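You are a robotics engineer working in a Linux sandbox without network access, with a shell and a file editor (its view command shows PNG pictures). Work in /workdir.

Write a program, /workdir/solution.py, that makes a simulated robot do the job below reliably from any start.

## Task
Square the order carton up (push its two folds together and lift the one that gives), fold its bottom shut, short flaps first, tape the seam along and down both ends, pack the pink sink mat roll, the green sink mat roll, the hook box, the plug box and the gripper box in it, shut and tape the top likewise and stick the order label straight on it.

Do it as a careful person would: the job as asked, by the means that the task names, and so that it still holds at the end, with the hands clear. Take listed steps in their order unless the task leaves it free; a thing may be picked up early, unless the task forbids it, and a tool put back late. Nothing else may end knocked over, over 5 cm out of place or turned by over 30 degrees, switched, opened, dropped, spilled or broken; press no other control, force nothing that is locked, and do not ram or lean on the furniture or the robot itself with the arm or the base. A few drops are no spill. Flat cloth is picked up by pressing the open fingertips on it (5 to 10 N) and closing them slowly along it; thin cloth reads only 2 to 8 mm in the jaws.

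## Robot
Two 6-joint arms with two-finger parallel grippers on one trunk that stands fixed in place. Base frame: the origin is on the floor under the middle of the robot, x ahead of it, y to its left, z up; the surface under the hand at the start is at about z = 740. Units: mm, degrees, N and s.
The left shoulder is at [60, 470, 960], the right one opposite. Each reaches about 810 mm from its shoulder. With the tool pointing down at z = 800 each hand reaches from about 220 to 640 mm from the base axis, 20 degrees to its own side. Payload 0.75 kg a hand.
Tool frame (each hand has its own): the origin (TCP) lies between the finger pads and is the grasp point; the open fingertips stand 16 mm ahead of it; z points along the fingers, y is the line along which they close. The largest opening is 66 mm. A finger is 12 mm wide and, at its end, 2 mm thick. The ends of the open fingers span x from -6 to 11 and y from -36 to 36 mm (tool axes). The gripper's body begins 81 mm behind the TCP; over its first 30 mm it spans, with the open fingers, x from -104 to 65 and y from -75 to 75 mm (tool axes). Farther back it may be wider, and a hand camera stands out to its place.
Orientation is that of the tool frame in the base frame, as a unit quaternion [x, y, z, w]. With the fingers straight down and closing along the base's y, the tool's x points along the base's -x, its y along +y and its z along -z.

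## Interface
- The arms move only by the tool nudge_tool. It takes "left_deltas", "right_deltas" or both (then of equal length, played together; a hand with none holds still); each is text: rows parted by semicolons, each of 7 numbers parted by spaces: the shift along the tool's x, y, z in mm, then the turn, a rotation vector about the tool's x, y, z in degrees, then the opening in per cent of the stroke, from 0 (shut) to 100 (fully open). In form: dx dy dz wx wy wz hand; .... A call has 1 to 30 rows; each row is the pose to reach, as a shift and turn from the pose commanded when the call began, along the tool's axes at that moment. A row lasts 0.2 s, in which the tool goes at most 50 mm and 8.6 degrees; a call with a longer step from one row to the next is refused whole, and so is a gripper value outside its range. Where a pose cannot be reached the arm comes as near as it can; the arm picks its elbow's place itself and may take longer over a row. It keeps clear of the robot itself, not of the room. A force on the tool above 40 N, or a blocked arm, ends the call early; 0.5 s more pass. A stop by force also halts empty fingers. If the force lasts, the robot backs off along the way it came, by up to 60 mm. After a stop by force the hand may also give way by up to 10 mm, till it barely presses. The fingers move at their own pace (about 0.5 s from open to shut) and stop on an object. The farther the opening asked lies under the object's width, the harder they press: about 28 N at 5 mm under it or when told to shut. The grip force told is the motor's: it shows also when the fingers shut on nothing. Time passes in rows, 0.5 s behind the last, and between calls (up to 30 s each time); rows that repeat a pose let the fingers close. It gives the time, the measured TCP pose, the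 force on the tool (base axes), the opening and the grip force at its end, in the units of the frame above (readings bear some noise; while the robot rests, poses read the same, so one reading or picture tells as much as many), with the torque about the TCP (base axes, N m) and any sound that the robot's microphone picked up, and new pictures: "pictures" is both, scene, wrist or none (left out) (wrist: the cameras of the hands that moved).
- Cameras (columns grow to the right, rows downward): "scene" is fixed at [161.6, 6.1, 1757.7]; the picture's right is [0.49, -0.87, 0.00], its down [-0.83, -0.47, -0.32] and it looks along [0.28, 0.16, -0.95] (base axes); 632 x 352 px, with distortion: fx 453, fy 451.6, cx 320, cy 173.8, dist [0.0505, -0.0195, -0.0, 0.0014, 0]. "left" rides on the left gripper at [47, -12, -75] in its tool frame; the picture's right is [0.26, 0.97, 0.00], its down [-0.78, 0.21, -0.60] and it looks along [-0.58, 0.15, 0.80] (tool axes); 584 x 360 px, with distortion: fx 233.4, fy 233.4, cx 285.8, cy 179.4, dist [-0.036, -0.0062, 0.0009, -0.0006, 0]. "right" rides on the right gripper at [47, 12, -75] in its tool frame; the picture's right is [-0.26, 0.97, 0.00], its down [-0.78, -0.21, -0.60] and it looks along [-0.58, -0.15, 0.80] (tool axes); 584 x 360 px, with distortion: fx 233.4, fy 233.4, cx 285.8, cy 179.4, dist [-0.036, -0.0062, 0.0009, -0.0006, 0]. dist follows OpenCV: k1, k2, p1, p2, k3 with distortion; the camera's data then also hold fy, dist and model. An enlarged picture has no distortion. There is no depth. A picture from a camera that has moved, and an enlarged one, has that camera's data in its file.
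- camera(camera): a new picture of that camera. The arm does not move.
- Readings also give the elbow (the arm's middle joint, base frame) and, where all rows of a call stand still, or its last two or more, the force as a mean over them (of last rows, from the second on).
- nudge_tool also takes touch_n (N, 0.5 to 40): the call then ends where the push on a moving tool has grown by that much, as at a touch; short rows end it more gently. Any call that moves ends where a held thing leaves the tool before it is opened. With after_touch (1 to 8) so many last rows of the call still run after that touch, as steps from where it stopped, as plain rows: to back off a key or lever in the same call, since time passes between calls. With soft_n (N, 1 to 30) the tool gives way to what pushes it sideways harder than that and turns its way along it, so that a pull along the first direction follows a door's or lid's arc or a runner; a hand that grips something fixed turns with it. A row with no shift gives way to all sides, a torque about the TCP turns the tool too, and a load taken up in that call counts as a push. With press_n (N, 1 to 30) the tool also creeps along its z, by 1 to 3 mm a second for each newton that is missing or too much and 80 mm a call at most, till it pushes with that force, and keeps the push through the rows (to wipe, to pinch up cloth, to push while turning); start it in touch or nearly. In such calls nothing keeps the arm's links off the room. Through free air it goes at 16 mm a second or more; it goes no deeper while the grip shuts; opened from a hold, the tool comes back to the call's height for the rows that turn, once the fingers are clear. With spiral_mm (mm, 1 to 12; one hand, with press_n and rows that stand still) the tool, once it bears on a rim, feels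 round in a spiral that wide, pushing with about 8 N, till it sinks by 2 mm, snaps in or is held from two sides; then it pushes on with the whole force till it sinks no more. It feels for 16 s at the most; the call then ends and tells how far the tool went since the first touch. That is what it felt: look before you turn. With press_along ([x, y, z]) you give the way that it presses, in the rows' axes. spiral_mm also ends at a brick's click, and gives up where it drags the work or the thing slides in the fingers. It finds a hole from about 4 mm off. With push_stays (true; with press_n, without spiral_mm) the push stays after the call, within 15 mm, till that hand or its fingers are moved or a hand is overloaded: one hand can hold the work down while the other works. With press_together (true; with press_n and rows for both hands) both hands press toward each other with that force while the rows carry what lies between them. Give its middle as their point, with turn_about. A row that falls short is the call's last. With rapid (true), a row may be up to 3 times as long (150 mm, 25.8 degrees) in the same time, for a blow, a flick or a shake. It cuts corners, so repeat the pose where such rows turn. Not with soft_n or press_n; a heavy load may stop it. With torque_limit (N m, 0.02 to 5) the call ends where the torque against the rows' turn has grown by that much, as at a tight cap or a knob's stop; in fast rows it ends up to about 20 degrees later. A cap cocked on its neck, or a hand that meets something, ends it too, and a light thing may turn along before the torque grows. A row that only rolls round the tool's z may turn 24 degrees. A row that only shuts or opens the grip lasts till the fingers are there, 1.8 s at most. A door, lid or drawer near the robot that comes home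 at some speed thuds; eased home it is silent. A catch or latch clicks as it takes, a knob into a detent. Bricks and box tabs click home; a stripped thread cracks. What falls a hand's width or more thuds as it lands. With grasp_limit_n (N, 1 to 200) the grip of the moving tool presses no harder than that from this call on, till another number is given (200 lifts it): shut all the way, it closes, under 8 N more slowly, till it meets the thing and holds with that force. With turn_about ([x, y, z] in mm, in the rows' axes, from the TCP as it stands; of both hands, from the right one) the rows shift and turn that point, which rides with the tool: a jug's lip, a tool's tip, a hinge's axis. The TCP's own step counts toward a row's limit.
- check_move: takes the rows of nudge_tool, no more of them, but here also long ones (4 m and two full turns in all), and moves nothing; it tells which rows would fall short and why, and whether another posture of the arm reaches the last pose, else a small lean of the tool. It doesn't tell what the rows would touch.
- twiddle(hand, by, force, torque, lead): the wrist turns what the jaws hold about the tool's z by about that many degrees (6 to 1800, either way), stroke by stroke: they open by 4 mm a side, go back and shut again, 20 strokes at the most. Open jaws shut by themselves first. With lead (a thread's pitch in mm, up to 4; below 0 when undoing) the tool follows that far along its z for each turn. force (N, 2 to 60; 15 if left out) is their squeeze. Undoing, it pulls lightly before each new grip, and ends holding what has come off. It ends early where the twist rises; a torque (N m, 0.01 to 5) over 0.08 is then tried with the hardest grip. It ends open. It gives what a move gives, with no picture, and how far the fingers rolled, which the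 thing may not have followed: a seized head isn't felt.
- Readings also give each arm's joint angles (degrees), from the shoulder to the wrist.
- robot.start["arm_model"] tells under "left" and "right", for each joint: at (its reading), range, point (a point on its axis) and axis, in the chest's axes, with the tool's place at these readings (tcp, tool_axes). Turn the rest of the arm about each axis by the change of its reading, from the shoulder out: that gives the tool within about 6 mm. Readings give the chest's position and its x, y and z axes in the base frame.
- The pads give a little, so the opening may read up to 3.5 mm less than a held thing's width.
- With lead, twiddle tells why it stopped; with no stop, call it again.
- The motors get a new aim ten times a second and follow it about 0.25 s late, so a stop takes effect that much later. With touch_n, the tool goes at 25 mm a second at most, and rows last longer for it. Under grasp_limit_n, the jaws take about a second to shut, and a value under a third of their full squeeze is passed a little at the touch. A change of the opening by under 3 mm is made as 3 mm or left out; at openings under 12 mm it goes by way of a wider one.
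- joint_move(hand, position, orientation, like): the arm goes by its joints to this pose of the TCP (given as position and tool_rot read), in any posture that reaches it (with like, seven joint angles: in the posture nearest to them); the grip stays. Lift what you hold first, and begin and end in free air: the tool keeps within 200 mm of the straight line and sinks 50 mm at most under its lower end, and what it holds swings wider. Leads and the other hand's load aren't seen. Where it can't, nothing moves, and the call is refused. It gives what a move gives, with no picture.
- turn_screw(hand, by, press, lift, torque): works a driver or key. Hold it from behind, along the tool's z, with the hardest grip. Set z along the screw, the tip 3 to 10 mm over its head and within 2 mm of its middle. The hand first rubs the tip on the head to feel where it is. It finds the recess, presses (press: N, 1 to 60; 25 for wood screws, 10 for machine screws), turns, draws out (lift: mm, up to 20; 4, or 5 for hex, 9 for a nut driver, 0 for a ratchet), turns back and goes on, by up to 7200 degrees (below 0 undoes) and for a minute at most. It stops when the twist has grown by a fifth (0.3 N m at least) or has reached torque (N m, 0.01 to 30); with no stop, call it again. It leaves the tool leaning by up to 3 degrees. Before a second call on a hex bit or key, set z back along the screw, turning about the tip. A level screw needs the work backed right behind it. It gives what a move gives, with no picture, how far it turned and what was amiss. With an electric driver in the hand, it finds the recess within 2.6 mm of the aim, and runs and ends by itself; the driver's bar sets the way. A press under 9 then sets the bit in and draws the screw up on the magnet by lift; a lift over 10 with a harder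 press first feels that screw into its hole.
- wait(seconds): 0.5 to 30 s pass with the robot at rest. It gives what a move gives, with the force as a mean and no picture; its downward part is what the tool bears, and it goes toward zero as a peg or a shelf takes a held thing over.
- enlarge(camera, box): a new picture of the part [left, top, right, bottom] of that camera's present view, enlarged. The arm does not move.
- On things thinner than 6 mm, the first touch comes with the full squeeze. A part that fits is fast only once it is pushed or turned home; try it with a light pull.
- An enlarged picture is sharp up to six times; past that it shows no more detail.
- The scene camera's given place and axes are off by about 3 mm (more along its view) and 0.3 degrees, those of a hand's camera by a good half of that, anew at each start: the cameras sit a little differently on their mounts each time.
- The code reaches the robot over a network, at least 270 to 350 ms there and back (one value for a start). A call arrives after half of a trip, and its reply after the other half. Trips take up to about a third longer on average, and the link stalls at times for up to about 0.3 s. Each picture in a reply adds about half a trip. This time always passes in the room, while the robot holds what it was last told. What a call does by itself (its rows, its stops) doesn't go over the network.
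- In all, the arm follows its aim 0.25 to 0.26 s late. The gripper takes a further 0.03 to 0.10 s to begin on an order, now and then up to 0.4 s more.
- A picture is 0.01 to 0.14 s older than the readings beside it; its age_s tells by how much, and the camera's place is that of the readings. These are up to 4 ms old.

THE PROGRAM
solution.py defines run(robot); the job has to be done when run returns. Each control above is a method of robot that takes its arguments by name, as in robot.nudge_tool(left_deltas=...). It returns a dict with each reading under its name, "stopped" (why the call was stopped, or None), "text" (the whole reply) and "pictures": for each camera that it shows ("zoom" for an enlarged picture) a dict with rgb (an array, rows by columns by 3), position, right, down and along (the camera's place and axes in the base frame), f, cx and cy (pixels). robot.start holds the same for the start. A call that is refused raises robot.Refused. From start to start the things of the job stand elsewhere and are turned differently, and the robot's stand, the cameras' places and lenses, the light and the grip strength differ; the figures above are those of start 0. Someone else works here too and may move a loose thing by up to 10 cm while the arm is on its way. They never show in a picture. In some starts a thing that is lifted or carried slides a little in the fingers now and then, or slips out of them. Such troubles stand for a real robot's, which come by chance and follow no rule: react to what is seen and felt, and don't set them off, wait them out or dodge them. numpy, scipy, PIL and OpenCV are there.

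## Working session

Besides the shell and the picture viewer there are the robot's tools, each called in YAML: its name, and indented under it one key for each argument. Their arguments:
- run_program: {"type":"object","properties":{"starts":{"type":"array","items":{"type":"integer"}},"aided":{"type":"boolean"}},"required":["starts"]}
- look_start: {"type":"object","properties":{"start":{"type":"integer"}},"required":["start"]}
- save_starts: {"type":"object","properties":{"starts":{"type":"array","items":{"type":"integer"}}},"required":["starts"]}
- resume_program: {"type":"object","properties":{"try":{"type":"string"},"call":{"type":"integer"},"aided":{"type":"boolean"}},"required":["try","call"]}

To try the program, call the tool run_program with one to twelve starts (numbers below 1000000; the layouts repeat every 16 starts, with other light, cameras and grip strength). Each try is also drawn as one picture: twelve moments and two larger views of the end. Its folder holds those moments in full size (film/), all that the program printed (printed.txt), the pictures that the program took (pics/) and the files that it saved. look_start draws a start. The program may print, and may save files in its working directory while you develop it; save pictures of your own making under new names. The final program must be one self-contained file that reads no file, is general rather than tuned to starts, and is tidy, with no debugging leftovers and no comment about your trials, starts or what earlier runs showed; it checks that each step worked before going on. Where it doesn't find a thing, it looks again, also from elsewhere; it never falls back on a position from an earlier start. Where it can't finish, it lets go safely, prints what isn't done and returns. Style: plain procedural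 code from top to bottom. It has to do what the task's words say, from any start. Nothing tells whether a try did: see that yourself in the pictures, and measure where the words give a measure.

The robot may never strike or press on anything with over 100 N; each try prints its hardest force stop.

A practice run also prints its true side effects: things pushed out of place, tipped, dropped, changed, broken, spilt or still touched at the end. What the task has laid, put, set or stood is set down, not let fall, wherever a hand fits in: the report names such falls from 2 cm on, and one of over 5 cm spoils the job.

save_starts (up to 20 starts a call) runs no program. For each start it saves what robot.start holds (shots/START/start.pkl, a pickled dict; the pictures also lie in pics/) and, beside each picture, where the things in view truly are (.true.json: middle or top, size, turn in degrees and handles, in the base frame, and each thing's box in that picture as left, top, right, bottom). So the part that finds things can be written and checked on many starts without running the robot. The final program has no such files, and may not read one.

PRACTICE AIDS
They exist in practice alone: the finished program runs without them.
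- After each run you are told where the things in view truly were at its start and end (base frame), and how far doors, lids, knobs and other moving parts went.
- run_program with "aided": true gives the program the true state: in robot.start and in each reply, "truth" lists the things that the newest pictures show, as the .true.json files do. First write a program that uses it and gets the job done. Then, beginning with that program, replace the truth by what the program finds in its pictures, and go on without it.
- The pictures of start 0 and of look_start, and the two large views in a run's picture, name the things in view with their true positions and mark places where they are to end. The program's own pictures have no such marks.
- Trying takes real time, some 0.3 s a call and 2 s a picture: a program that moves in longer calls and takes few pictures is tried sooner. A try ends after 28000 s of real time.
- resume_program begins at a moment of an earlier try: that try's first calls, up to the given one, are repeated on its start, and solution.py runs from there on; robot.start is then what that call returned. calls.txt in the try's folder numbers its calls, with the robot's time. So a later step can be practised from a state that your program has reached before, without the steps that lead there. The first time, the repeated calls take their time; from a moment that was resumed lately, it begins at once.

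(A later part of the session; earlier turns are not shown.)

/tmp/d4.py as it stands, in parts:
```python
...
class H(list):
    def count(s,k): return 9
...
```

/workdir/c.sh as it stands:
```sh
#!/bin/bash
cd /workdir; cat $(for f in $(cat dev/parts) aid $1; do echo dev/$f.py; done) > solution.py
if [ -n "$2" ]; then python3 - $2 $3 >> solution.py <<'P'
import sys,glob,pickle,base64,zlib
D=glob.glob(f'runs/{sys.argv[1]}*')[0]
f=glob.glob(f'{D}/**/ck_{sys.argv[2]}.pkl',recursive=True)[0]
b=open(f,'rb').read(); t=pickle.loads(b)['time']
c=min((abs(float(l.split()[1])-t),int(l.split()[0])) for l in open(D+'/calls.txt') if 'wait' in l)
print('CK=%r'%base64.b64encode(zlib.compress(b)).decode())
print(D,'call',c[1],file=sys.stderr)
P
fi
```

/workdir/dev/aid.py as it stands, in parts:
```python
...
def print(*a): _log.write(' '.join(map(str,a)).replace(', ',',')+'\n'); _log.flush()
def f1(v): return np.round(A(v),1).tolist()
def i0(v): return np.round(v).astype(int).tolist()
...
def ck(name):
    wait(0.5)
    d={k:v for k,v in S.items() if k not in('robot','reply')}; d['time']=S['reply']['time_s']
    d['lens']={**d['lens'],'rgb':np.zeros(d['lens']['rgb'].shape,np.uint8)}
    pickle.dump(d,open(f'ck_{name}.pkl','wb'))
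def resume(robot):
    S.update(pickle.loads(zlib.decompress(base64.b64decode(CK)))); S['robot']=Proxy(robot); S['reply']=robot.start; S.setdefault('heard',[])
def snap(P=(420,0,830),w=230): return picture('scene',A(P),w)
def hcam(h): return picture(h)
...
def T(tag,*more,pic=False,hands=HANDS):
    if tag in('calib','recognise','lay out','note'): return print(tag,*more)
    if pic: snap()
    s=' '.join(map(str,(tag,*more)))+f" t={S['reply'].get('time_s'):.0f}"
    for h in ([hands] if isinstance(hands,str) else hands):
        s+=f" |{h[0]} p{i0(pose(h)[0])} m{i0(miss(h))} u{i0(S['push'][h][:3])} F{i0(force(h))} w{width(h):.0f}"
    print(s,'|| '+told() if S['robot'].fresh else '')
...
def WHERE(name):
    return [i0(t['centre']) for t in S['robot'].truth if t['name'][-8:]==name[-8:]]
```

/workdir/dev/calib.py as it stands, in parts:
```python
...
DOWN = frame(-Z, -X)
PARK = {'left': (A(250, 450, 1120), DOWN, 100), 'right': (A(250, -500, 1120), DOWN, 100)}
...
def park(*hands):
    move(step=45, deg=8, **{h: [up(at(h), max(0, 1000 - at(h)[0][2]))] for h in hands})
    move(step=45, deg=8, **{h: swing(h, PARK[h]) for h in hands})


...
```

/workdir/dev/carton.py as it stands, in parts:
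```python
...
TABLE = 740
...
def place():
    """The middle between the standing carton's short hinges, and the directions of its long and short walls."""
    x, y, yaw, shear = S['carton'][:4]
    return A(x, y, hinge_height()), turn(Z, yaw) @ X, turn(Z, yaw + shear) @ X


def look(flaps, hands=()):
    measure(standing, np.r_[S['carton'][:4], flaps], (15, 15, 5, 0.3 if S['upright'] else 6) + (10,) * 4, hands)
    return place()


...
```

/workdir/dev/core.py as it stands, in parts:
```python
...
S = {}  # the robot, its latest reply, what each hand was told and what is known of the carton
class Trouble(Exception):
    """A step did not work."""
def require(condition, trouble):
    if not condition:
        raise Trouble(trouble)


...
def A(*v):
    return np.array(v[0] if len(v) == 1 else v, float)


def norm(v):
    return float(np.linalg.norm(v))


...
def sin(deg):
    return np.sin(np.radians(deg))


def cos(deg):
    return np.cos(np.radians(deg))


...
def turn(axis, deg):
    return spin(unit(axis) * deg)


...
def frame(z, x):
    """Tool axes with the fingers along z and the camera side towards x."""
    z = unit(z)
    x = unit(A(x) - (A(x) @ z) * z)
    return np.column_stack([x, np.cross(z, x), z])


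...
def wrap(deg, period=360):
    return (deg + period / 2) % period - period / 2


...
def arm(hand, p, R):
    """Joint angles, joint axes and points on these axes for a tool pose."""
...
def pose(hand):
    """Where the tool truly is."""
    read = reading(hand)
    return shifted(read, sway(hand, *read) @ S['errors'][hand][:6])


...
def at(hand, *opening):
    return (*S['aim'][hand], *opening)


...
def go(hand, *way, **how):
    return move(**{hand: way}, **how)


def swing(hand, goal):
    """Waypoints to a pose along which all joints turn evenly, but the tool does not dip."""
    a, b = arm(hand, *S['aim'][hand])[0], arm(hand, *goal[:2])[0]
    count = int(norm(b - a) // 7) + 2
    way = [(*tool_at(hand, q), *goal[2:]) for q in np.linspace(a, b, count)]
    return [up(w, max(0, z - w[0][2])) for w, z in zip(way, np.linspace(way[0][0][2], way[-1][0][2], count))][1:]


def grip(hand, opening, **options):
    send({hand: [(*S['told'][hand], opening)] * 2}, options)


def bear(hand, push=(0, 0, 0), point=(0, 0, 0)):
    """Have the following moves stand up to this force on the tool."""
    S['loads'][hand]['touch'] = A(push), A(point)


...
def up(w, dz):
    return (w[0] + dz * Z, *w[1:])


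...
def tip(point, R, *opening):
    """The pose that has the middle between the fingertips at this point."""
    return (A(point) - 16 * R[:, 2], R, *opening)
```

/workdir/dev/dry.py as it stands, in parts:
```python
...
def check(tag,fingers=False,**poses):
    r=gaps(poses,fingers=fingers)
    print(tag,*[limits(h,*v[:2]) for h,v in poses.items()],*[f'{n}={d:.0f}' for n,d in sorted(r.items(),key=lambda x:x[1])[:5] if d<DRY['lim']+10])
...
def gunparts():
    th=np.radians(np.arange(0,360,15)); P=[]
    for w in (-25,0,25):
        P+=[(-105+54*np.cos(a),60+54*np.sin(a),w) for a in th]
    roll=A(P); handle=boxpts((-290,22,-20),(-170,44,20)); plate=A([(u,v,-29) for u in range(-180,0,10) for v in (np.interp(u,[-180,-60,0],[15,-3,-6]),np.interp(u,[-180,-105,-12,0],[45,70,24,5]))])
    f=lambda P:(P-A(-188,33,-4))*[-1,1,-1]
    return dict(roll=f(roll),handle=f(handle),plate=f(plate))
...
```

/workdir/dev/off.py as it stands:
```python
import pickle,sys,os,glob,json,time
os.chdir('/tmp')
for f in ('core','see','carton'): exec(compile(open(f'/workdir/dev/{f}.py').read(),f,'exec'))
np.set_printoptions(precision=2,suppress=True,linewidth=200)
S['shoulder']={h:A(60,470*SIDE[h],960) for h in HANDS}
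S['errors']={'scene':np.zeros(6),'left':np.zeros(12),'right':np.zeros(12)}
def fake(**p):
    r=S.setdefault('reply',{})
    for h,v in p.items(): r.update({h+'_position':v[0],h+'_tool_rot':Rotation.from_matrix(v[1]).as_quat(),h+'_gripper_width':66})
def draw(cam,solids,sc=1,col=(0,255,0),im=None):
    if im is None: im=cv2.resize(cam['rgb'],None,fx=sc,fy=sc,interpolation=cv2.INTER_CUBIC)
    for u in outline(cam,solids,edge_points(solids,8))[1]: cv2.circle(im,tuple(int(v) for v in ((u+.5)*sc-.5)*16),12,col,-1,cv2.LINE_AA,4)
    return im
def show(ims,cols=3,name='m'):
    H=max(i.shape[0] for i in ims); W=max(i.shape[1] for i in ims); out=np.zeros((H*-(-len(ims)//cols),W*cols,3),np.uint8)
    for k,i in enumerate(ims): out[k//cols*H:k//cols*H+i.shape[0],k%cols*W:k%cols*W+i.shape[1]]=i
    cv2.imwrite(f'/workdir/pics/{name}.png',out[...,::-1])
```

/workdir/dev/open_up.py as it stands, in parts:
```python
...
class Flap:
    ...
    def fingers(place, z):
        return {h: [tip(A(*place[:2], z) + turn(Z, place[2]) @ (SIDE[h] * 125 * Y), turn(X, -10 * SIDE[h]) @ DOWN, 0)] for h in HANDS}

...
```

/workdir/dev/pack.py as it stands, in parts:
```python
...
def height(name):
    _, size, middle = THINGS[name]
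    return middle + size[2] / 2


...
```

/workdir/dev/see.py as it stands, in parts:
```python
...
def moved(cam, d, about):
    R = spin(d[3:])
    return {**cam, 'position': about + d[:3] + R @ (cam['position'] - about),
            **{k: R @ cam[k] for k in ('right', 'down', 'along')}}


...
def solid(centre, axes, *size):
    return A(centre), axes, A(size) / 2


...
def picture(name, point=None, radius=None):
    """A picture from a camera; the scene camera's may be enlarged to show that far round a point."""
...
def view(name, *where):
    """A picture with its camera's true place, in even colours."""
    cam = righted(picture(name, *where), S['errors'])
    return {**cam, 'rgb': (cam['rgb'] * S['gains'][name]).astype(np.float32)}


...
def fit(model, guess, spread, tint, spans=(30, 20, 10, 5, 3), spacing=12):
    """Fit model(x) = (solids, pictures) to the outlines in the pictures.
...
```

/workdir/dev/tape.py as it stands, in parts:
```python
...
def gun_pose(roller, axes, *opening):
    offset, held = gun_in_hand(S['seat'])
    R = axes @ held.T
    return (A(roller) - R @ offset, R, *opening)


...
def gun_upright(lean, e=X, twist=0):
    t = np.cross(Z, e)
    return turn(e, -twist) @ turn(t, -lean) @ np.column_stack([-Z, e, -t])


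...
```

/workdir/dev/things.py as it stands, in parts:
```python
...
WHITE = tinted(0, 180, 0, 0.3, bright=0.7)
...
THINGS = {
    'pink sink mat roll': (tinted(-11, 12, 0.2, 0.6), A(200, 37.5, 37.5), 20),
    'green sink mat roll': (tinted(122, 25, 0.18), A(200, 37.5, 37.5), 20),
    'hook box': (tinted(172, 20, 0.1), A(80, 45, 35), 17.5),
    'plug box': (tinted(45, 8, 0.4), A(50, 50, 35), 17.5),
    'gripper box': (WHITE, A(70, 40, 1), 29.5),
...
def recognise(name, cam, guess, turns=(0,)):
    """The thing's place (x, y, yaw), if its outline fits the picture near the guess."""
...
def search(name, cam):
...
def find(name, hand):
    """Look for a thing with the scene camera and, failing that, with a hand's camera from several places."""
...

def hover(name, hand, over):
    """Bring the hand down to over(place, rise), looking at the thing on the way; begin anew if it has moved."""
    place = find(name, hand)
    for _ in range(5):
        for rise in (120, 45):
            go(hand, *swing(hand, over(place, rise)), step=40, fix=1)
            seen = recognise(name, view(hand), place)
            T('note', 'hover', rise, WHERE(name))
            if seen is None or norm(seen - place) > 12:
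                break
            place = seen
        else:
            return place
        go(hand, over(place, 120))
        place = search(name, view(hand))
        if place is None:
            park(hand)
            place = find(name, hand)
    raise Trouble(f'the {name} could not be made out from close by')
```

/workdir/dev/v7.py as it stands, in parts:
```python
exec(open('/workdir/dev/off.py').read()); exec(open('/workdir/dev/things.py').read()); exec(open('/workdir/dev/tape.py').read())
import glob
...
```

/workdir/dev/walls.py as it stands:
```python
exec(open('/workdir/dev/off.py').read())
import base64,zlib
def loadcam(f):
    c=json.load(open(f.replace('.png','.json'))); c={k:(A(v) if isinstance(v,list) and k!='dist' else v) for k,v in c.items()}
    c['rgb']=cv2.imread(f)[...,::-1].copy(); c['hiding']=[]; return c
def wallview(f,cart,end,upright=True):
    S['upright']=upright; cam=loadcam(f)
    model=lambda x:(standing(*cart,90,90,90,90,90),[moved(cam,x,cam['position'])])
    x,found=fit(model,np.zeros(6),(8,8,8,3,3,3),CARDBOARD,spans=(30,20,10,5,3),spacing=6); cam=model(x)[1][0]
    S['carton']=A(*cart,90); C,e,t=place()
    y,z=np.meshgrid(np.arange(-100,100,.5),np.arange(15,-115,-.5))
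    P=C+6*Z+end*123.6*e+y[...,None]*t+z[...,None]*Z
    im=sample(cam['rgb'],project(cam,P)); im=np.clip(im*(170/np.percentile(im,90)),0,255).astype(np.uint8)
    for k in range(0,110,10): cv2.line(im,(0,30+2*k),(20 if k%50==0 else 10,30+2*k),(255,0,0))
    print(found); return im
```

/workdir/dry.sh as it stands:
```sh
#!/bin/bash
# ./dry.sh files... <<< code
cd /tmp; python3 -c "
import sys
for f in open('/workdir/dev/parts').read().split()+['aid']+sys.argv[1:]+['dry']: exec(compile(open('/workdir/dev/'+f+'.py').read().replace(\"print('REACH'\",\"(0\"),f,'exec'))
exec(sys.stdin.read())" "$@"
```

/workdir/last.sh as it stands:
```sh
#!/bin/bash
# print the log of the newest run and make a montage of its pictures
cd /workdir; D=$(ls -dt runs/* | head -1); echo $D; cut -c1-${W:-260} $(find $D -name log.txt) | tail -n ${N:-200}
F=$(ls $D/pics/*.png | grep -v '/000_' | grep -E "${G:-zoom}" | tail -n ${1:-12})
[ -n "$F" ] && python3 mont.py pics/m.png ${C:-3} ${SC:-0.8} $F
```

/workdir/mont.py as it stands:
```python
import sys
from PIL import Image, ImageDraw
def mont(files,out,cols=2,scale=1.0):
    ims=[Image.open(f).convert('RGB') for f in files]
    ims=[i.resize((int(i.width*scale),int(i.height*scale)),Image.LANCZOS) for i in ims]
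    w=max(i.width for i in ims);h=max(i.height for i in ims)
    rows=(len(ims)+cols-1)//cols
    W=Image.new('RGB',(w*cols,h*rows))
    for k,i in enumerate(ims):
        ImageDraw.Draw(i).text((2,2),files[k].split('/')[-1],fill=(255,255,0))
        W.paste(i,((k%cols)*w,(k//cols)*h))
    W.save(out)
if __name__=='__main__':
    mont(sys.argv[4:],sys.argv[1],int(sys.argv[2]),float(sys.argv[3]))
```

View /workdir/pics/m.png

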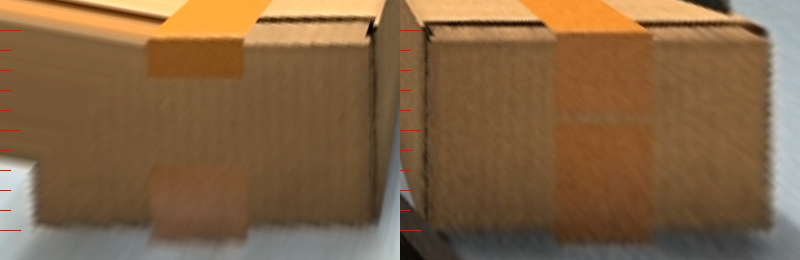

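```bash
cd /workdir
cat > dev/label.py <<'E'


# ---------------------------------------------------------------- the label

def at_label(edge, u, pitch, *opening):
    """The left hand's pose with its fingertips over and under a label's near edge, pointing along u and down by `pitch`."""
    return (A(edge), frame(cos(pitch) * u - sin(pitch) * Z, np.cross(Z, u)), *opening)
E
echo "core see carton calib things open_up close tape pack label" > dev/parts
cat > dev/e42.py <<'E'
def LB(tag):
    picture('scene',pose('left')[0]+A(50,0,0),90); hcam('left')
    T(tag,[(i0(x['centre']),x['yaw'],x.get('tilt'),x['foot_top_z']) for x in S['robot'].truth if x['name']=='order label'],hands='left')
def run(robot):
    resume(robot)
    L=find('label','left'); u=turn(Z,wrap(L[2],180))@X; E=A(*L[:2],815)-57*u
    go('left',*swing('left',at_label(E-50*u+90*Z,u,25,40)))
    go('left',at_label(E-35*u+5*Z,u,20,40),fix=1); LB('before')
    go('left',at_label(E+2*Z,u,20,40),step=8,fix=1); LB('at')
    grip('left',0); LB('grip'); ck('w')
    go('left',at_label(E-10*u+8*Z,u,15),step=4,give=0); LB('1')
    go('left',at_label(E-30*u+20*Z,u,15),step=6,give=0); LB('2')
    go('left',at_label(E-100*u+50*Z,u,15),step=10,give=0); LB('3')
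    go('left',at_label(A(380,250,950),X,20),step=20); LB('4')
    go('right',*swing('right',(A(430,60,950),frame(Y,Z),100)),fix=1); hcam('right'); ck('x')
E
./dry.sh <<'E'
S['upright']=True; S['carton']=A(404,-9,-5,90); C,e,t=place()
dry(PARK['left'],PARK['right'],ang=[90]*4,C=C,more={k:STUFF[k] for k in ('feeder',)}); DRY['lim']=25
for p in (25,35,45,55):
    check(f'p{p}',True,left=at_label(C+42*t-57*e+(10+16*sin(p))*Z,e,p,0))
for x,y,yaw in ((620,316,18),(620,360,-18),(717,316,18),(717,316,-18),(717,360,18)):
    u=turn(Z,yaw)@X; check(f'{x} {y} {yaw}',left=at_label(A(x,y,815)-57*u,u,20,40)); print(i0(arm('left',*at_label(A(x,y,815)-57*u,u,20))[0]))
check('r',right=(A(430,60,950),frame(Y,Z),100))
E
./c.sh e42 072 v
```

```text
p25 l:431[86,59,-42] l.f-leftF=2 l.f-leftW=6 l.f-nearF=6 l.f-nearW=11 l.rail-leftW=13
p35 l:437[74,52,-30] l.f-leftF=2 l.f-nearF=6 l.f-leftW=17 l.rail-leftW=21 l.f-nearW=22
p45 l:448[59,48,-15] l.f-leftF=3 l.f-nearF=7 l.f-leftW=23 l.rail-leftW=33 l.f-nearW=34
p55 l:462[43,48,1] l.f-leftF=3 l.f-nearF=7 l.f-leftW=26
620 316 18 l:407[112,54,-60] l.rail-table=29
[-35, 54, 96, 112, 54, -60]
620 360 -18 l:338[-165,51,-95] l.rail-table=29
[-6, 48, 112, -165, 51, -95]
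717 316 18 l:489[108,46,-45] l.rail-feeder=-12 l.cam-feeder=2 l.body-feeder=10 l.rail-table=29
[-28, 63, 73, 108, 46, -45]
717 316 -18 l:438[-168,35,-98] l.rail-feeder=-19 l.cam-feeder=2 l.body-feeder=3 l.d405-feeder=13 l.rail-table=29
[-10, 57, 87, -168, 35, -98]
717 360 18 l:469[116,44,-51] l.rail-feeder=-21 l.cam-feeder=2 l.body-feeder=3 l.d405-feeder=17 l.rail-table=29
[-24, 61, 78, 116, 44, -51]
r r:496[118,58,45] r.d405-rightF=1 r.d405-farF=5 r.d405-rightW=14 r.d405-leftF=22runs/072_start1 call 654
```

```bash
cd /workdir && sed -i 's/(A(430,60,950),frame(Y,Z),100)/(A(450,110,960),frame(Y+0.5*Z,Z),100)/; s/A(380,250,950)/A(380,280,1000)/' dev/e42.py && sed -i 's/(A(450,110,960),frame(Y+0.5\*Z,Z),100)/(A(440,60,1020),frame(Y+0.3*Z,Z),100)/' dev/e42.py && ./c.sh e42 072 v
```

```text
runs/072_start1 call 654
```

resume_program:
  try: "072_start1"
  call: 654
  aided: true

```text
start 1: the program ran to its end; ended at 1274 s after 30 calls; force stops 0; side effects: order label is still touched; picture: runs/074_start1/film.png
truly, at the start (base frame, mm): sink mat roll middle [464.0, 300.0, 760.0], turned -169.0 degrees; order carton inside top [351.0, 92.0, 828.0], turned -93.0 degrees; sink mat roll middle [426.0, 419.0, 760.0], turned 2.0 degrees; hook box middle [350.0, -241.0, 757.0], turned -23.0 degrees; plug box middle [447.0, -239.0, 757.0], turned -1.0 degrees; gripper box middle [533.0, -231.0, 755.0], turned 5.0 degrees; order label middle [645.0, 316.0, 815.0], turned -77.0 degrees; order carton back bottom flap middle [294.0, -75.0, 752.0], turned to 0.0 degrees (shut 90.0, open 0.0); order carton back wall middle [388.0, -80.0, 752.0], turned to 178.0 degrees (shut 90.0, open 0.0); order carton back top flap middle [482.0, -84.0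, 752.0], turned to 0.0 degrees (shut 90.0, open 0.0); order carton left bottom flap middle [308.0, 129.0, 749.0], turned to 0.0 degrees (shut 90.0, open 0.0); order carton front bottom flap middle [302.0, 94.0, 742.0], turned to 0.0 degrees (shut 90.0, open 0.0); order carton left wall middle [397.0, 125.0, 749.0], turned to 2.0 degrees (shut 90.0, open 0.0); order carton front top flap middle [490.0, 86.0, 742.0], turned to 0.0 degrees (shut 90.0, open 0.0); order carton left top flap middle [487.0, 121.0, 749.0], turned to 0.0 degrees (shut 90.0, open 0.0); red tape gun middle [454.0, -369.0, 769.0], turned -5.0 degrees
truly, at the end (base frame, mm): order carton middle [411.0, 78.0, 792.0], turned -5.0 degrees; order label middle [421.0, 288.0, 963.0], turned -89.0 degrees; order carton front top flap middle [407.0, 35.0, 843.0], turned to 90.3 degrees (shut 90.0, open 0.0); order carton right top flap middle [481.0, -16.0, 839.0], turned to 90.0 degrees (shut 90.0, open 0.0); order carton back top flap middle [399.0, -52.0, 843.0], turned to 90.2 degrees (shut 90.0, open 0.0); order carton left top flap middle [324.0, -1.0, 839.0], turned to 90.0 degrees (shut 90.0, open 0.0); order carton back wall middle [395.0, -95.0, 792.0], turned to 90.0 degrees (shut 90.0, open 0.0); order carton left wall middle [281.0, 3.0, 792.0], turned to 90.0 degrees (shut 90.0, open 0.0); stock tape roll middle [430.0, 530.0, 764.0], turned -90.0 degrees; leaflet middle [715.0, -6.0, 873.0], turned -90.0 degrees; label feeder middle [671.0, 321.0, 777.0], turned -77.0 degrees
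truly, parts that move: order carton back bottom flap turns from 90 (shut) to 0 (open) degrees: 0 at the start, 0 to 0 on the way, 0 at the end; order carton back wall turns from 90 (shut) to 0 (open) degrees: 178 at the start, 90 to 178 on the way, 90 at the end; order carton back top flap turns from 90 (shut) to 0 (open) degrees: 0 at the start, 0 to 90.2 on the way, 90.2 at the end; order carton left bottom flap turns from 90 (shut) to 0 (open) degrees: 0 at the start, 0 to 0 on the way, 0 at the end; order carton front bottom flap turns from 90 (shut) to 0 (open) degrees: 0 at the start, 0 to 0 on the way, 0 at the end; order carton left wall turns from 90 (shut) to 0 (open) degrees: 2 at the start, 2 to 90 on the way, 90 at the end; order carton front top flap turns from 90 (shut) to 0 (open) degrees: 0 at the start, 0 to 90.3 on the way, 90.3 at the end; order carton left top flap turns from 90 (shut) to 0 (open) degrees: 0 at the start, 0 to 90 on the way, 90 at the end
```

```bash
cd /workdir && W=220 G='left|right|zoom' C=4 SC=0.62 ./last.sh 15
```

```text
runs/074_start1
recognise label scene [646.7,314.6,13.0] 84.0 84.0
before [([645,316,815],-77.0,0,[814.0,816.0])] t=1244 |l p[557,293,820] m[0,-1,0] u[0,0,0] F[1,0,2] w27 || BT=90 FT=90 LT=90 RT=90 sh=90
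at [([645,316,815],-77.0,0,[814.0,816.0])] t=1247 |l p[592,301,818] m[1,0,1] u[0,0,0] F[-5,3,3] w27 || BT=90 FT=90 LT=90 RT=90 sh=90
grip [([647,316,821],-77.0,0,[815.0,827.0])] t=1250 |l p[595,301,827] m[4,-1,10] u[0,0,0] F[-14,4,12] w0 || BT=90 FT=90 LT=90 RT=90 sh=90
1 [([635,317,823],-76.0,14,[815.0,831.0])] t=1253 |l p[584,302,826] m[2,3,3] u[0,0,0] F[3,0,2] w0 || BT=90 FT=90 LT=90 RT=90 sh=90
2 [([612,313,823],-76.0,8,[815.0,831.0])] t=1256 |l p[561,298,831] m[-1,3,-4] u[0,0,0] F[4,-2,-4] w0 || BT=90 FT=90 LT=90 RT=90 sh=90
3 [([537,298,835],-76.0,30,[809.0,861.0])] t=1260 |l p[492,284,861] m[-2,5,-4] u[0,0,0] F[2,-3,-3] w0 || BT=90 FT=90 LT=90 RT=90 sh=90
4 [([422,288,964],-89.0,35,[935.0,994.0])] t=1264 |l p[376,286,993] m[-4,6,-7] u[0,0,0] F[4,-4,-2] w0 || BT=90 FT=90 LT=90 RT=90 sh=90
MISS right [  2.  -2. -20.   0.   0.  -1.] [-6. -6.  1.] time_s: 1270.5
left_position: [374.9,276.3,998.2]
left_tool_rot: [0.587,0.561,0.411,0.415]
left_force: [2.4,-2.0,-0.3]
left_wrist_torque: [-0.05,-0.06,0.04]
left_gripper_width: 0.1
left_finge
```

View /workdir/pics/m.png

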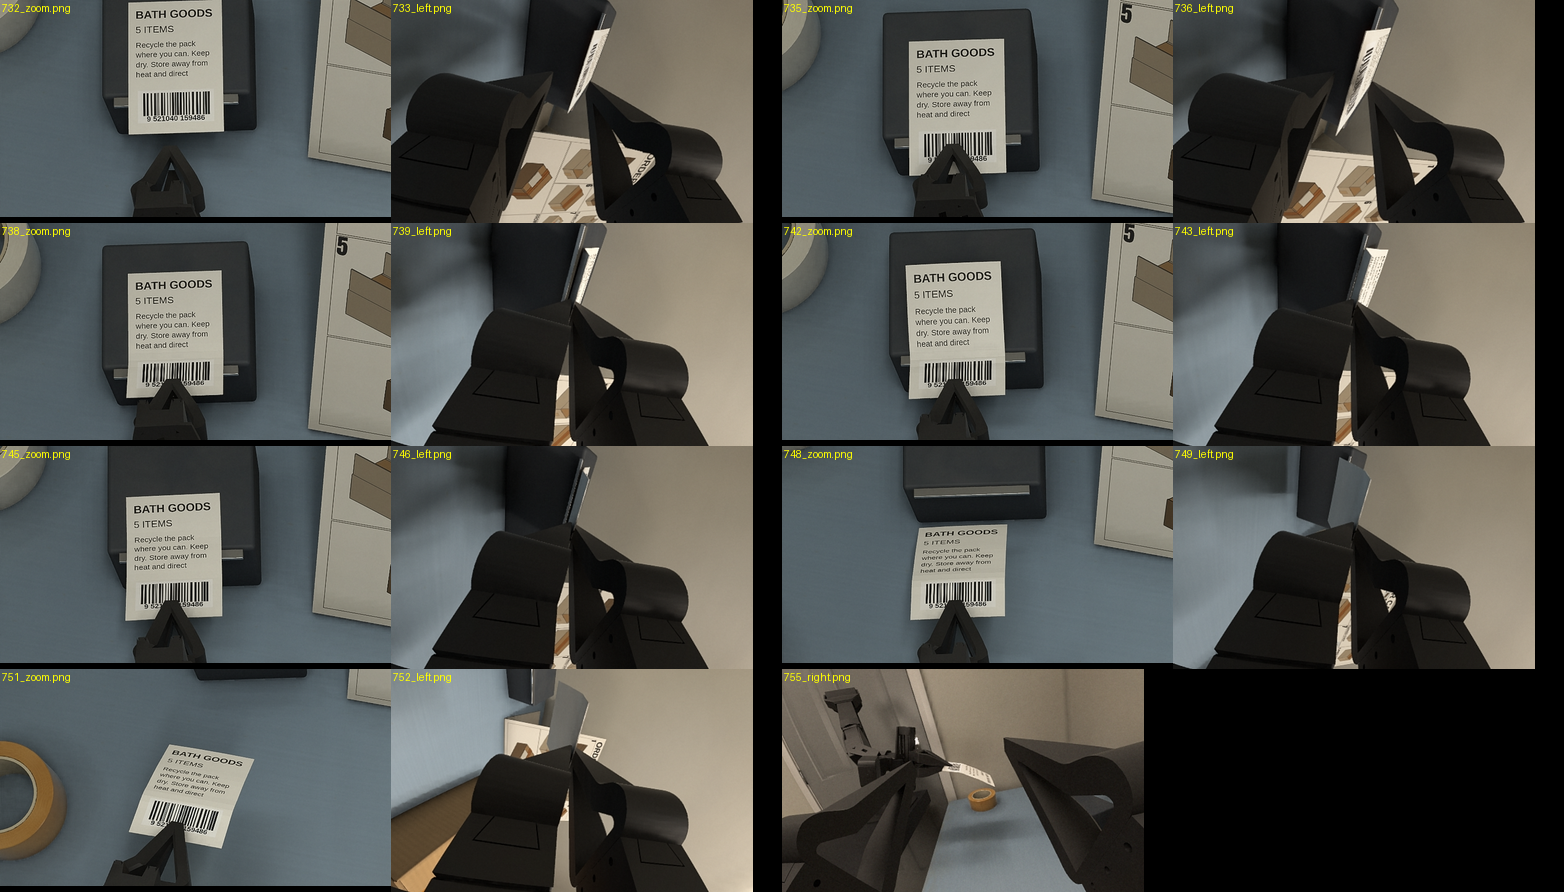

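```bash
cd /workdir && cat > dev/label.py <<'E'


# ---------------------------------------------------------------- the label

LABEL = THINGS['label'][1]
LABEL_BITE = 11  # how far the fingertips reach over its edge


def at_label(edge, yaw, pitch, *opening):
    """The left hand's pose for a label whose near edge is here and which points down by `pitch`."""
    axes = turn(Z, yaw) @ turn(Y, pitch)
    return tip(edge + LABEL_BITE * axes[:, 0], axes @ frame(X, Y), *opening)


def drooping(edge, yaw, pitch):
    """The label as it hangs from the fingers."""
    out = []
    for droop in (0, 10, 16, 18):
        axes = turn(Z, yaw) @ turn(Y, pitch + droop)
        out.append(solid(edge + LABEL[0] / 8 * axes[:, 0], axes, LABEL[0] / 4 + 0.5, *LABEL[1:]))
        edge = edge + LABEL[0] / 4 * axes[:, 0]
    return out


def take_label():
    """Pinch the end that overhangs the feeder and draw the label off."""
    def before(place, out, high, *opening):
        yaw = wrap(place[2], 180)
        edge = A(*place[:2], TABLE + height('label') + high) - (LABEL[0] / 2 + out) * turn(Z, yaw) @ X
        return at_label(edge, yaw, 20, *opening)

    place = hover('label', 'left', lambda place, rise: before(place, 30, rise - 25, 40))
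    go('left', before(place, 30, 4, 40), before(place, 0, 4, 40), step=8, fix=1)
    grip('left', 0)
    go('left', before(place, 10, 10), before(place, 30, 25), before(place, 100, 70), step=6, give=0)


def lay_label():
    C, e, t = look([90] * 4)
    edge, yaw, off = C + 6 * Z + 42 * t - LABEL[0] / 2 * e, S['carton'][2], np.zeros(3)

    def held(ahead, high, pitch, *opening):
        return at_label(edge + ahead * e + high * Z + off * A(1, 1, 0), yaw + off[2], pitch, *opening)

    go('left', up(at('left'), 100), held(10, 110, 10), held(10, 65, 10), step=20, fix=1)
    for _ in range(3):
        cams, goal = [view('scene', edge + 50 * e + 50 * Z, 100)], np.r_[(edge + 10 * e)[:2], yaw]
        seen, found = fit(lambda x: (drooping(A(*x[:2], edge[2] + 65), x[2], 10), cams), goal, (10, 10, 8), WHITE, spans=(35, 20, 10, 5, 3), spacing=6)
        T('note', 'hanging', f1(seen - goal), i0(found), LB())
        require(found[0, 0] > 0.4 * found[0, 1], 'the label is not in the fingers')
        off += goal - seen
        go('left', held(10, 65, 10), hold=1, fix=1)
        if norm(goal - seen) < 2:
            break
    ck('y')
    for w in ((10, 45, 10), (5, 30, 15), (2, 18, 22), (0, 9, 28)):
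        go('left', held(*w), step=5, give=0)
        snap(edge + 50 * e, 100); T('lay', w, LB(), hands='left')
    ck('z')
    R = turn(e, 35) @ turn(Z, yaw) @ DOWN

    def finger(x, y, high):
        return tip(edge + x * e + y * t + high * Z, R, 0)

    go('right', *swing('right', finger(95, 0, 80)), fix=1)
    go('right', finger(95, 0, 15), fix=1); hcam('right')
    bear('right', 6 * Z, 16 * Z)
    go('right', finger(95, 0, 0), step=5, give=0)
    snap(edge + 50 * e, 100); T('press', LB())
    go('left', held(0, 12, 28, 15), hold=2, give=0); T('open', LB()); hcam('right')
    go('left', held(-25, 14, 28), step=4, give=0); snap(edge + 50 * e, 100); T('back', LB()); hcam('right')
    go('left', held(-40, 90, 28), step=15, give=0)
    park('left')
    go('right', finger(10, 0, 0), step=8, give=0)
    snap(edge + 50 * e, 100); T('rubbed', LB())
    bear('right')
    go('right', up(at('right'), 40), step=10, give=0); hcam('right')
    park('right'); snap(edge + 50 * e, 100); T('end', LB(), f1(edge + 57 * e), yaw)
E
cat >> dev/aid.py <<'E'
def LB(): return [(i0(x['centre']),round(x['yaw']+90,1),x.get('tilt'),i0(x['foot_top_z'])) for x in S['robot'].truth if x['name']=='order label']
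E
cat > dev/e43.py <<'E'
def run(robot):
    resume(robot)
    take_label(); ck('x'); lay_label()
E
./c.sh e43 072 v
```

```text
runs/072_start1 call 654
```

resume_program:
  try: "072_start1"
  call: 654
  aided: true

```text
start 1: the program ran to its end; ended at 1325 s after 59 calls; force stops 0; side effects: none; picture: runs/075_start1/film.png
truly, at the start (base frame, mm): sink mat roll middle [464.0, 300.0, 760.0], turned -169.0 degrees; order carton inside top [351.0, 92.0, 828.0], turned -93.0 degrees; sink mat roll middle [426.0, 419.0, 760.0], turned 2.0 degrees; hook box middle [350.0, -241.0, 757.0], turned -23.0 degrees; plug box middle [447.0, -239.0, 757.0], turned -1.0 degrees; gripper box middle [533.0, -231.0, 755.0], turned 5.0 degrees; order label middle [645.0, 316.0, 815.0], turned -77.0 degrees; order carton back bottom flap middle [294.0, -75.0, 752.0], turned to 0.0 degrees (shut 90.0, open 0.0); order carton back wall middle [388.0, -80.0, 752.0], turned to 178.0 degrees (shut 90.0, open 0.0); order carton back top flap middle [482.0, -84.0, 752.0], turned to 0.0 degrees (shut 90.0, open 0.0); order carton left bottom flap middle [308.0, 129.0, 749.0], turned to 0.0 degrees (shut 90.0, open 0.0); order carton front bottom flap middle [302.0, 94.0, 742.0], turned to 0.0 degrees (shut 90.0, open 0.0); order carton left wall middle [397.0, 125.0, 749.0], turned to 2.0 degrees (shut 90.0, open 0.0); order carton front top flap middle [490.0, 86.0, 742.0], turned to 0.0 degrees (shut 90.0, open 0.0); order carton left top flap middle [487.0, 121.0, 749.0], turned to 0.0 degrees (shut 90.0, open 0.0); red tape gun middle [454.0, -369.0, 769.0], turned -5.0 degrees
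truly, at the end (base frame, mm): order carton middle [347.0, 81.0, 792.0], turned -1.0 degrees; order label middle [348.0, 35.0, 846.0], turned -91.0 degrees; door lever middle [139.0, 672.0, 1021.0], turned to -0.0 degrees (shut 0.0, open 40.0); stock tape roll middle [430.0, 530.0, 764.0], turned -90.0 degrees; red tape gun middle [457.0, -361.0, 769.0], turned -8.0 degrees
truly, parts that move: order carton back bottom flap turns from 90 (shut) to 0 (open) degrees: 0 at the start, 0 to 0 on the way, 0 at the end; order carton back wall turns from 90 (shut) to 0 (open) degrees: 178 at the start, 90 to 178 on the way, 90 at the end; order carton back top flap turns from 90 (shut) to 0 (open) degrees: 0 at the start, 0 to 90.2 on the way, 90.1 at the end; order carton left bottom flap turns from 90 (shut) to 0 (open) degrees: 0 at the start, 0 to 0 on the way, 0 at the end; order carton front bottom flap turns from 90 (shut) to 0 (open) degrees: 0 at the start, 0 to 90 on the way, 90 at the end; order carton left wall turns from 90 (shut) to 0 (open) degrees: 2 at the start, 2 to 90 on the way, 90 at the end; order carton front top flap turns from 90 (shut) to 0 (open) degrees: 0 at the start, 0 to 90.3 on the way, 90.2 at the end; order carton left top flap turns from 90 (shut) to 0 (open) degrees: 0 at the start, 0 to 90 on the way, 90 at the end
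```

```bash
cd /workdir && W=230 G='left|right|zoom' C=4 SC=0.62 ./last.sh 16 | sed 's/||.*//'
```

```text
runs/075_start1
recognise label scene [646.7,314.6,13.0] 84.0 84.0
recognise label left [650.9,313.9,14.8] 18.0 18.0
note hover 120 []
recognise label left [649.5,315.2,13.0] 48.0 48.0
recognise label left [649.7,315.2,13.0] 36.0 36.0
note hover 120 []
recognise label left [653.4,315.7,12.9] 53.0 56.0
note hover 45 []
  look standing [405,-10,-5,90,90,90,90,90] -> [404.7,-9.0,-5.3,90.0] [90,90,90,90] [[90,91]] 
note hanging [-7.9,1.1,0.0] [[76,80]] [([406,34,890],-5.0,25,[869,911])]
note hanging [-1.0,-0.5,0.0] [[76,80]] [([413,32,888],-5.0,26,[867,910])]
lay (10,45,10) [([414,33,868],-6.0,27,[846,890])] t=1276 |l p[366,37,891] m[0,0,0] u[0,0,0] F[-1,4,1] w0 
lay (5,30,15) [([413,34,859],-5.0,16,[844,873])] t=1278 |l p[362,38,874] m[1,0,-2] u[0,0,0] F[1,-2,-4] w0 
lay (2,18,22) [([409,33,853],-5.0,1,[844,862])] t=1280 |l p[358,37,862] m[0,-1,-3] u[0,0,0] F[-1,1,-2] w0 
lay (0,9,28) [([410,32,853],-5.0,2,[844,862])] t=1282 |l p[359,37,862] m[3,-1,6] u[0,0,0] F[-1,4,2] w0 
MISS right [ -1.  -4. -18.   0.  -0.  -1.] [-7. -6. -1.] time_s: 1293.0
left_position: [354.1,26.9,867.7]
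left_tool_rot: [0.636,0.561,0.35,0.398]
left_force: [-0.6,2.4,1.2]
left_wrist_torque: [0.16,-0.14,0.11]
left_gripper_width: 0.1
left_finger_fo
press [([410,32,854],-5.0,0,[844,863])] t=1299 |l p[359,36,863] m[3,-2,7] u[0,0,0] F[-1,2,1] w0 |r p[445,19,859] m[0,-1,1] u[0,0,0] F[-7,-6,14] w0 
open [([408,32,849],-5.0,0,[844,854])] t=1301 |l p[358,38,861] m[1,0,1] u[0,0,0] F[2,-1,2] w10 |r p[445,20,859] m[0,0,1] u[0,0,0] F[-6,-7,13] w0 
back [([408,32,846],-5.0,0,[844,847])] t=1303 |l p[334,44,860] m[3,3,-1] u[0,0,0] F[2,-4,-3] w10 |r p[445,20,859] m[0,0,1] u[0,0,0] F[-6,-6,12] w0 
rubbed [([348,35,846],-1.0,0,[844,847])] t=1315 |l p[247,448,1113] m[-3,-2,-7] u[0,0,0] F[2,-2,2] w66 |r p[375,21,859] m[14,-7,1] u[0,0,0] F[7,3,6] w0 
end [([348,35,846],-1.0,0,[844,847])] [408.5,32.8,844.8] -5.280871825771722 t=1324 |l p[246,448,1113] m[-4,-2,-7] u[0,0,0] F[2,-1,1] w66 |r p[246,-502,1110] m[-4,-2,-10] u[0,0,0] F[3,0,3] w66 
```

View /workdir/pics/m.png

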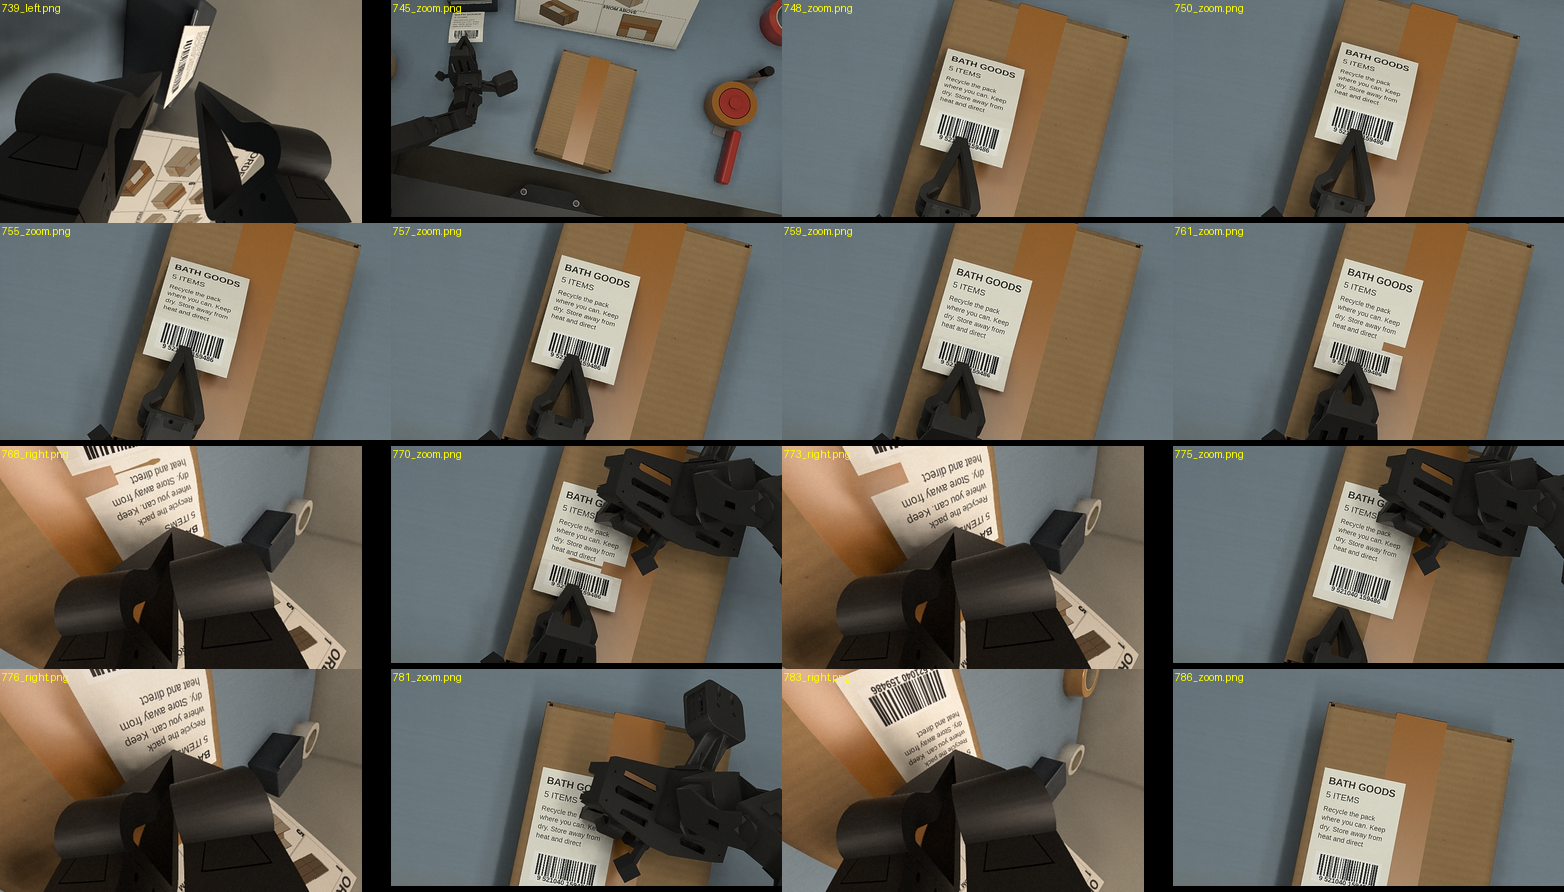

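```bash
cd /workdir
cat > dev/label.py <<'E'


# ---------------------------------------------------------------- the label

LABEL = THINGS['label'][1]
BITE = 11  # how far the fingertips reach over its edge


def at_label(edge, yaw, pitch, skew, *opening):
    """The left hand's pose for a label whose near edge is here and which points down by `pitch`."""
    axes = turn(Z, yaw) @ turn(Y, pitch)
    return tip(edge + BITE * axes[:, 0], axes @ turn(Z, skew) @ frame(X, Y), *opening)


def drooping(edge, yaw, pitch):
    """The label as it hangs from the fingers."""
    out = []
    for droop in (0, 10, 16, 18):
        axes = turn(Z, yaw) @ turn(Y, pitch + droop)
        out.append(solid(edge + LABEL[0] / 8 * axes[:, 0], axes, LABEL[0] / 4 + 0.5, *LABEL[1:]))
        edge = edge + LABEL[0] / 4 * axes[:, 0]
    return out


def take_label():
    """Pinch the end that overhangs the feeder and draw the label off; gives how askew it is held."""
    def before(place, out, high, *opening):
        yaw = wrap(place[2], 180)
        edge = A(*place[:2], TABLE + height('label') + high) - (LABEL[0] / 2 + out) * turn(Z, yaw) @ X
        return at_label(edge, yaw, 20, max(0, 2 - yaw), *opening)

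    place = hover('label', 'left', lambda place, rise: before(place, 35, rise - 25, 40), 'scene')
    go('left', before(place, 30, 3, 40), fix=1)
    go('left', before(place, 0, 3, 40), step=8, fix=1)
    grip('left', 0)
    T('label', LB(), pic=True, hands='left')
    go('left', before(place, 10, 10), before(place, 30, 25), before(place, 100, 70), before(place, 160, 170), step=8, give=0)
    return max(0, 2 - wrap(place[2], 180))


def stick_label():
    """Lay the label on the left long flap, far end first, and press it down all over."""
    def held(ahead, high, pitch, *opening):
        return at_label(edge + ahead * e + high * Z + off * A(1, 1, 0), yaw + off[2], pitch, skew, *opening)

    def finger(x, y, high):
        return tip(edge + x * e + y * t + high * Z, turn(e, 35) @ turn(Z, yaw) @ DOWN, 0)

    def hanging():
        """How far the label hangs off its place; None if it is not in the fingers."""
        cams, goal = [view('scene', edge + 50 * e + 50 * Z, 100)], np.r_[(edge + 10 * e)[:2], yaw]
        seen, ((found, shown),) = fit(lambda x: (drooping(A(*x[:2], edge[2] + 65), x[2], 10), cams), goal, (10, 10, 8), WHITE,
                                      spans=(35, 20, 10, 5, 3), spacing=6)
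        T('note', 'hanging', f1(seen - goal), found, shown, LB())
        return seen - goal if found > 0.4 * shown else None

    C, e, t = look([90] * 4)
    edge, yaw, off = C + 6 * Z + 42 * t - LABEL[0] / 2 * e, S['carton'][2], np.zeros(3)
    for _ in range(3):
        skew = take_label()
        go('left', held(10, 120, 10), held(10, 65, 10), step=20, fix=1)
        error = hanging()
        if error is not None:
            break
        go('left', held(10, 120, 10, 100))
        park('left')
    for _ in range(4):
        require(error is not None, 'the label did not stay in the fingers')
        if norm(error) < 2:
            break
        off -= error
        go('left', held(10, 65, 10), hold=1, fix=1)
        error = hanging()
    go('left', held(10, 45, 10), held(5, 30, 15), held(1, 16, 20), step=5, give=0)
    T('laid', LB(), pic=True, hands='left')
    go('right', *swing('right', finger(95, 0, 80)), fix=1)
    go('right', finger(95, 0, 15), fix=1)
    bear('right', 6 * Z, 16 * Z)
    go('right', finger(95, 0, 0), step=5, give=0)
    go('left', held(1, 16, 20, 15), hold=2, give=0)
    go('left', held(-25, 18, 20), step=4, give=0)
    T('let go', LB(), pic=True)
    go('left', held(-40, 90, 20), step=15, give=0)
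    park('left')
    for x in (100, 71, 43, 14):
        for y in (-24, 0, 24):
            bear('right')
            go('right', up(at('right'), 14), finger(x, y, 14), step=15, give=0)
            bear('right', 6 * Z, 16 * Z)
            go('right', finger(x, y, 0), step=7, give=0)
        T('dab', x, LB(), hands='right')
    bear('right')
    go('right', up(at('right'), 40), step=10, give=0)
    park('right')
    C, e, t = look([90] * 4)
    cams, goal = [view('scene', C + 42 * t, 100)], np.r_[(C + 42 * t)[:2], S['carton'][2]]
    seen, ((found, shown),) = fit(lambda x: ([solid(A(*x[:2], edge[2]), turn(Z, x[2]), *LABEL)], cams), goal, (10, 10, 8), WHITE, spacing=6)
    T('note', 'stuck', f1(seen - goal), found, shown, LB())
    require(found > 0.7 * shown and (abs(seen - goal) < (15, 8, 4)).all(), 'the label is not stuck straight on the carton')
E
python3 - <<'E'
s=open('/workdir/dev/things.py').read()
old=s[s.index('def hover('):]
new='''def hover(name, hand, over, camera=None):
    """Bring the hand down to over(place, rise), looking at the thing on the way; begin anew if it has moved."""
    place = find(name, hand)
    for _ in range(5):
        for rise in (120, 45):
            go(hand, *swing(hand, over(place, rise)), step=40, fix=1)
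            seen = recognise(name, view(camera, A(*place[:2], TABLE + 50), 120) if camera else view(hand), place)
            T('note', 'hover', rise, WHERE(name))
            if seen is None or norm(seen - place) > 12:
                break
            place = seen
        else:
            return place
        go(hand, over(place, 120))
        place = search(name, view(camera or hand))
        if place is None:
            park(hand)
            place = find(name, hand)
    raise Trouble(f'the {name} could not be made out from close by')
'''
open('/workdir/dev/things.py','w').write(s.replace(old,new))
E
cat > /tmp/d7.py <<'E'
S['upright']=True; S['seat']=np.zeros(4); HELD['right']=gunparts()
for x,y,yaw in ((410,-10,-2),(404,-9,-5)):
    S['carton']=A(x,y,yaw,90); C,e,t=place(); top=C+6*Z
    for sk in (0,-6,-9):
        print(x,yaw,sk,[round(arm('right',*gun_pose(top+a*e+z*Z,gun_upright(l,turn(Z,sk)@e)))[0][1]) for a,z,l in ((152,30,16),(156,0,12),(150,-52,3),(137,-52,3),(137,-52,0),(139,16,5))])
for x,y,yaw in ((620,316,18),(620,360,-18),(717,316,-18),(717,360,0)):
    u=turn(Z,yaw)@X
    print(x,y,yaw,[i0(arm('left',*at_label(A(x,y,815+h)-(57+o)*u,yaw,20,max(0,2-yaw)))[0][1:]) for o,h in ((0,0),(35,95),(100,70),(160,170))])
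E
./dry.sh < /tmp/d7.py
```

```text
410 -2 0 [55, 60, 70, 67, 70, 61]
410 -2 -6 [51, 56, 65, 63, 65, 56]
410 -2 -9 [50, 55, 63, 61, 63, 54]
404 -5 0 [51, 56, 65, 63, 65, 56]
404 -5 -6 [48, 53, 61, 59, 61, 52]
404 -5 -9 [47, 51, 59, 57, 59, 51]
620 316 18 [[53, 96, 112, 55, -60], [36, 103, 101, 54, -47], [37, 110, 98, 61, -55], [19, 111, 82, 67, -36]]
620 360 -18 [[48, 112, 154, 53, -74], [27, 122, 148, 43, -66], [26, 135, 154, 54, -74], [-8, 143, 137, 33, -52]]
717 316 -18 [[58, 86, 144, 40, -61], [40, 97, 138, 34, -54], [36, 113, 146, 44, -65], [11, 123, 133, 33, -49]]
717 360 0 [[56, 89, 151, 38, -72], [38, 100, 143, 32, -64], [35, 114, 147, 42, -72], [11, 123, 127, 33, -51]]
```

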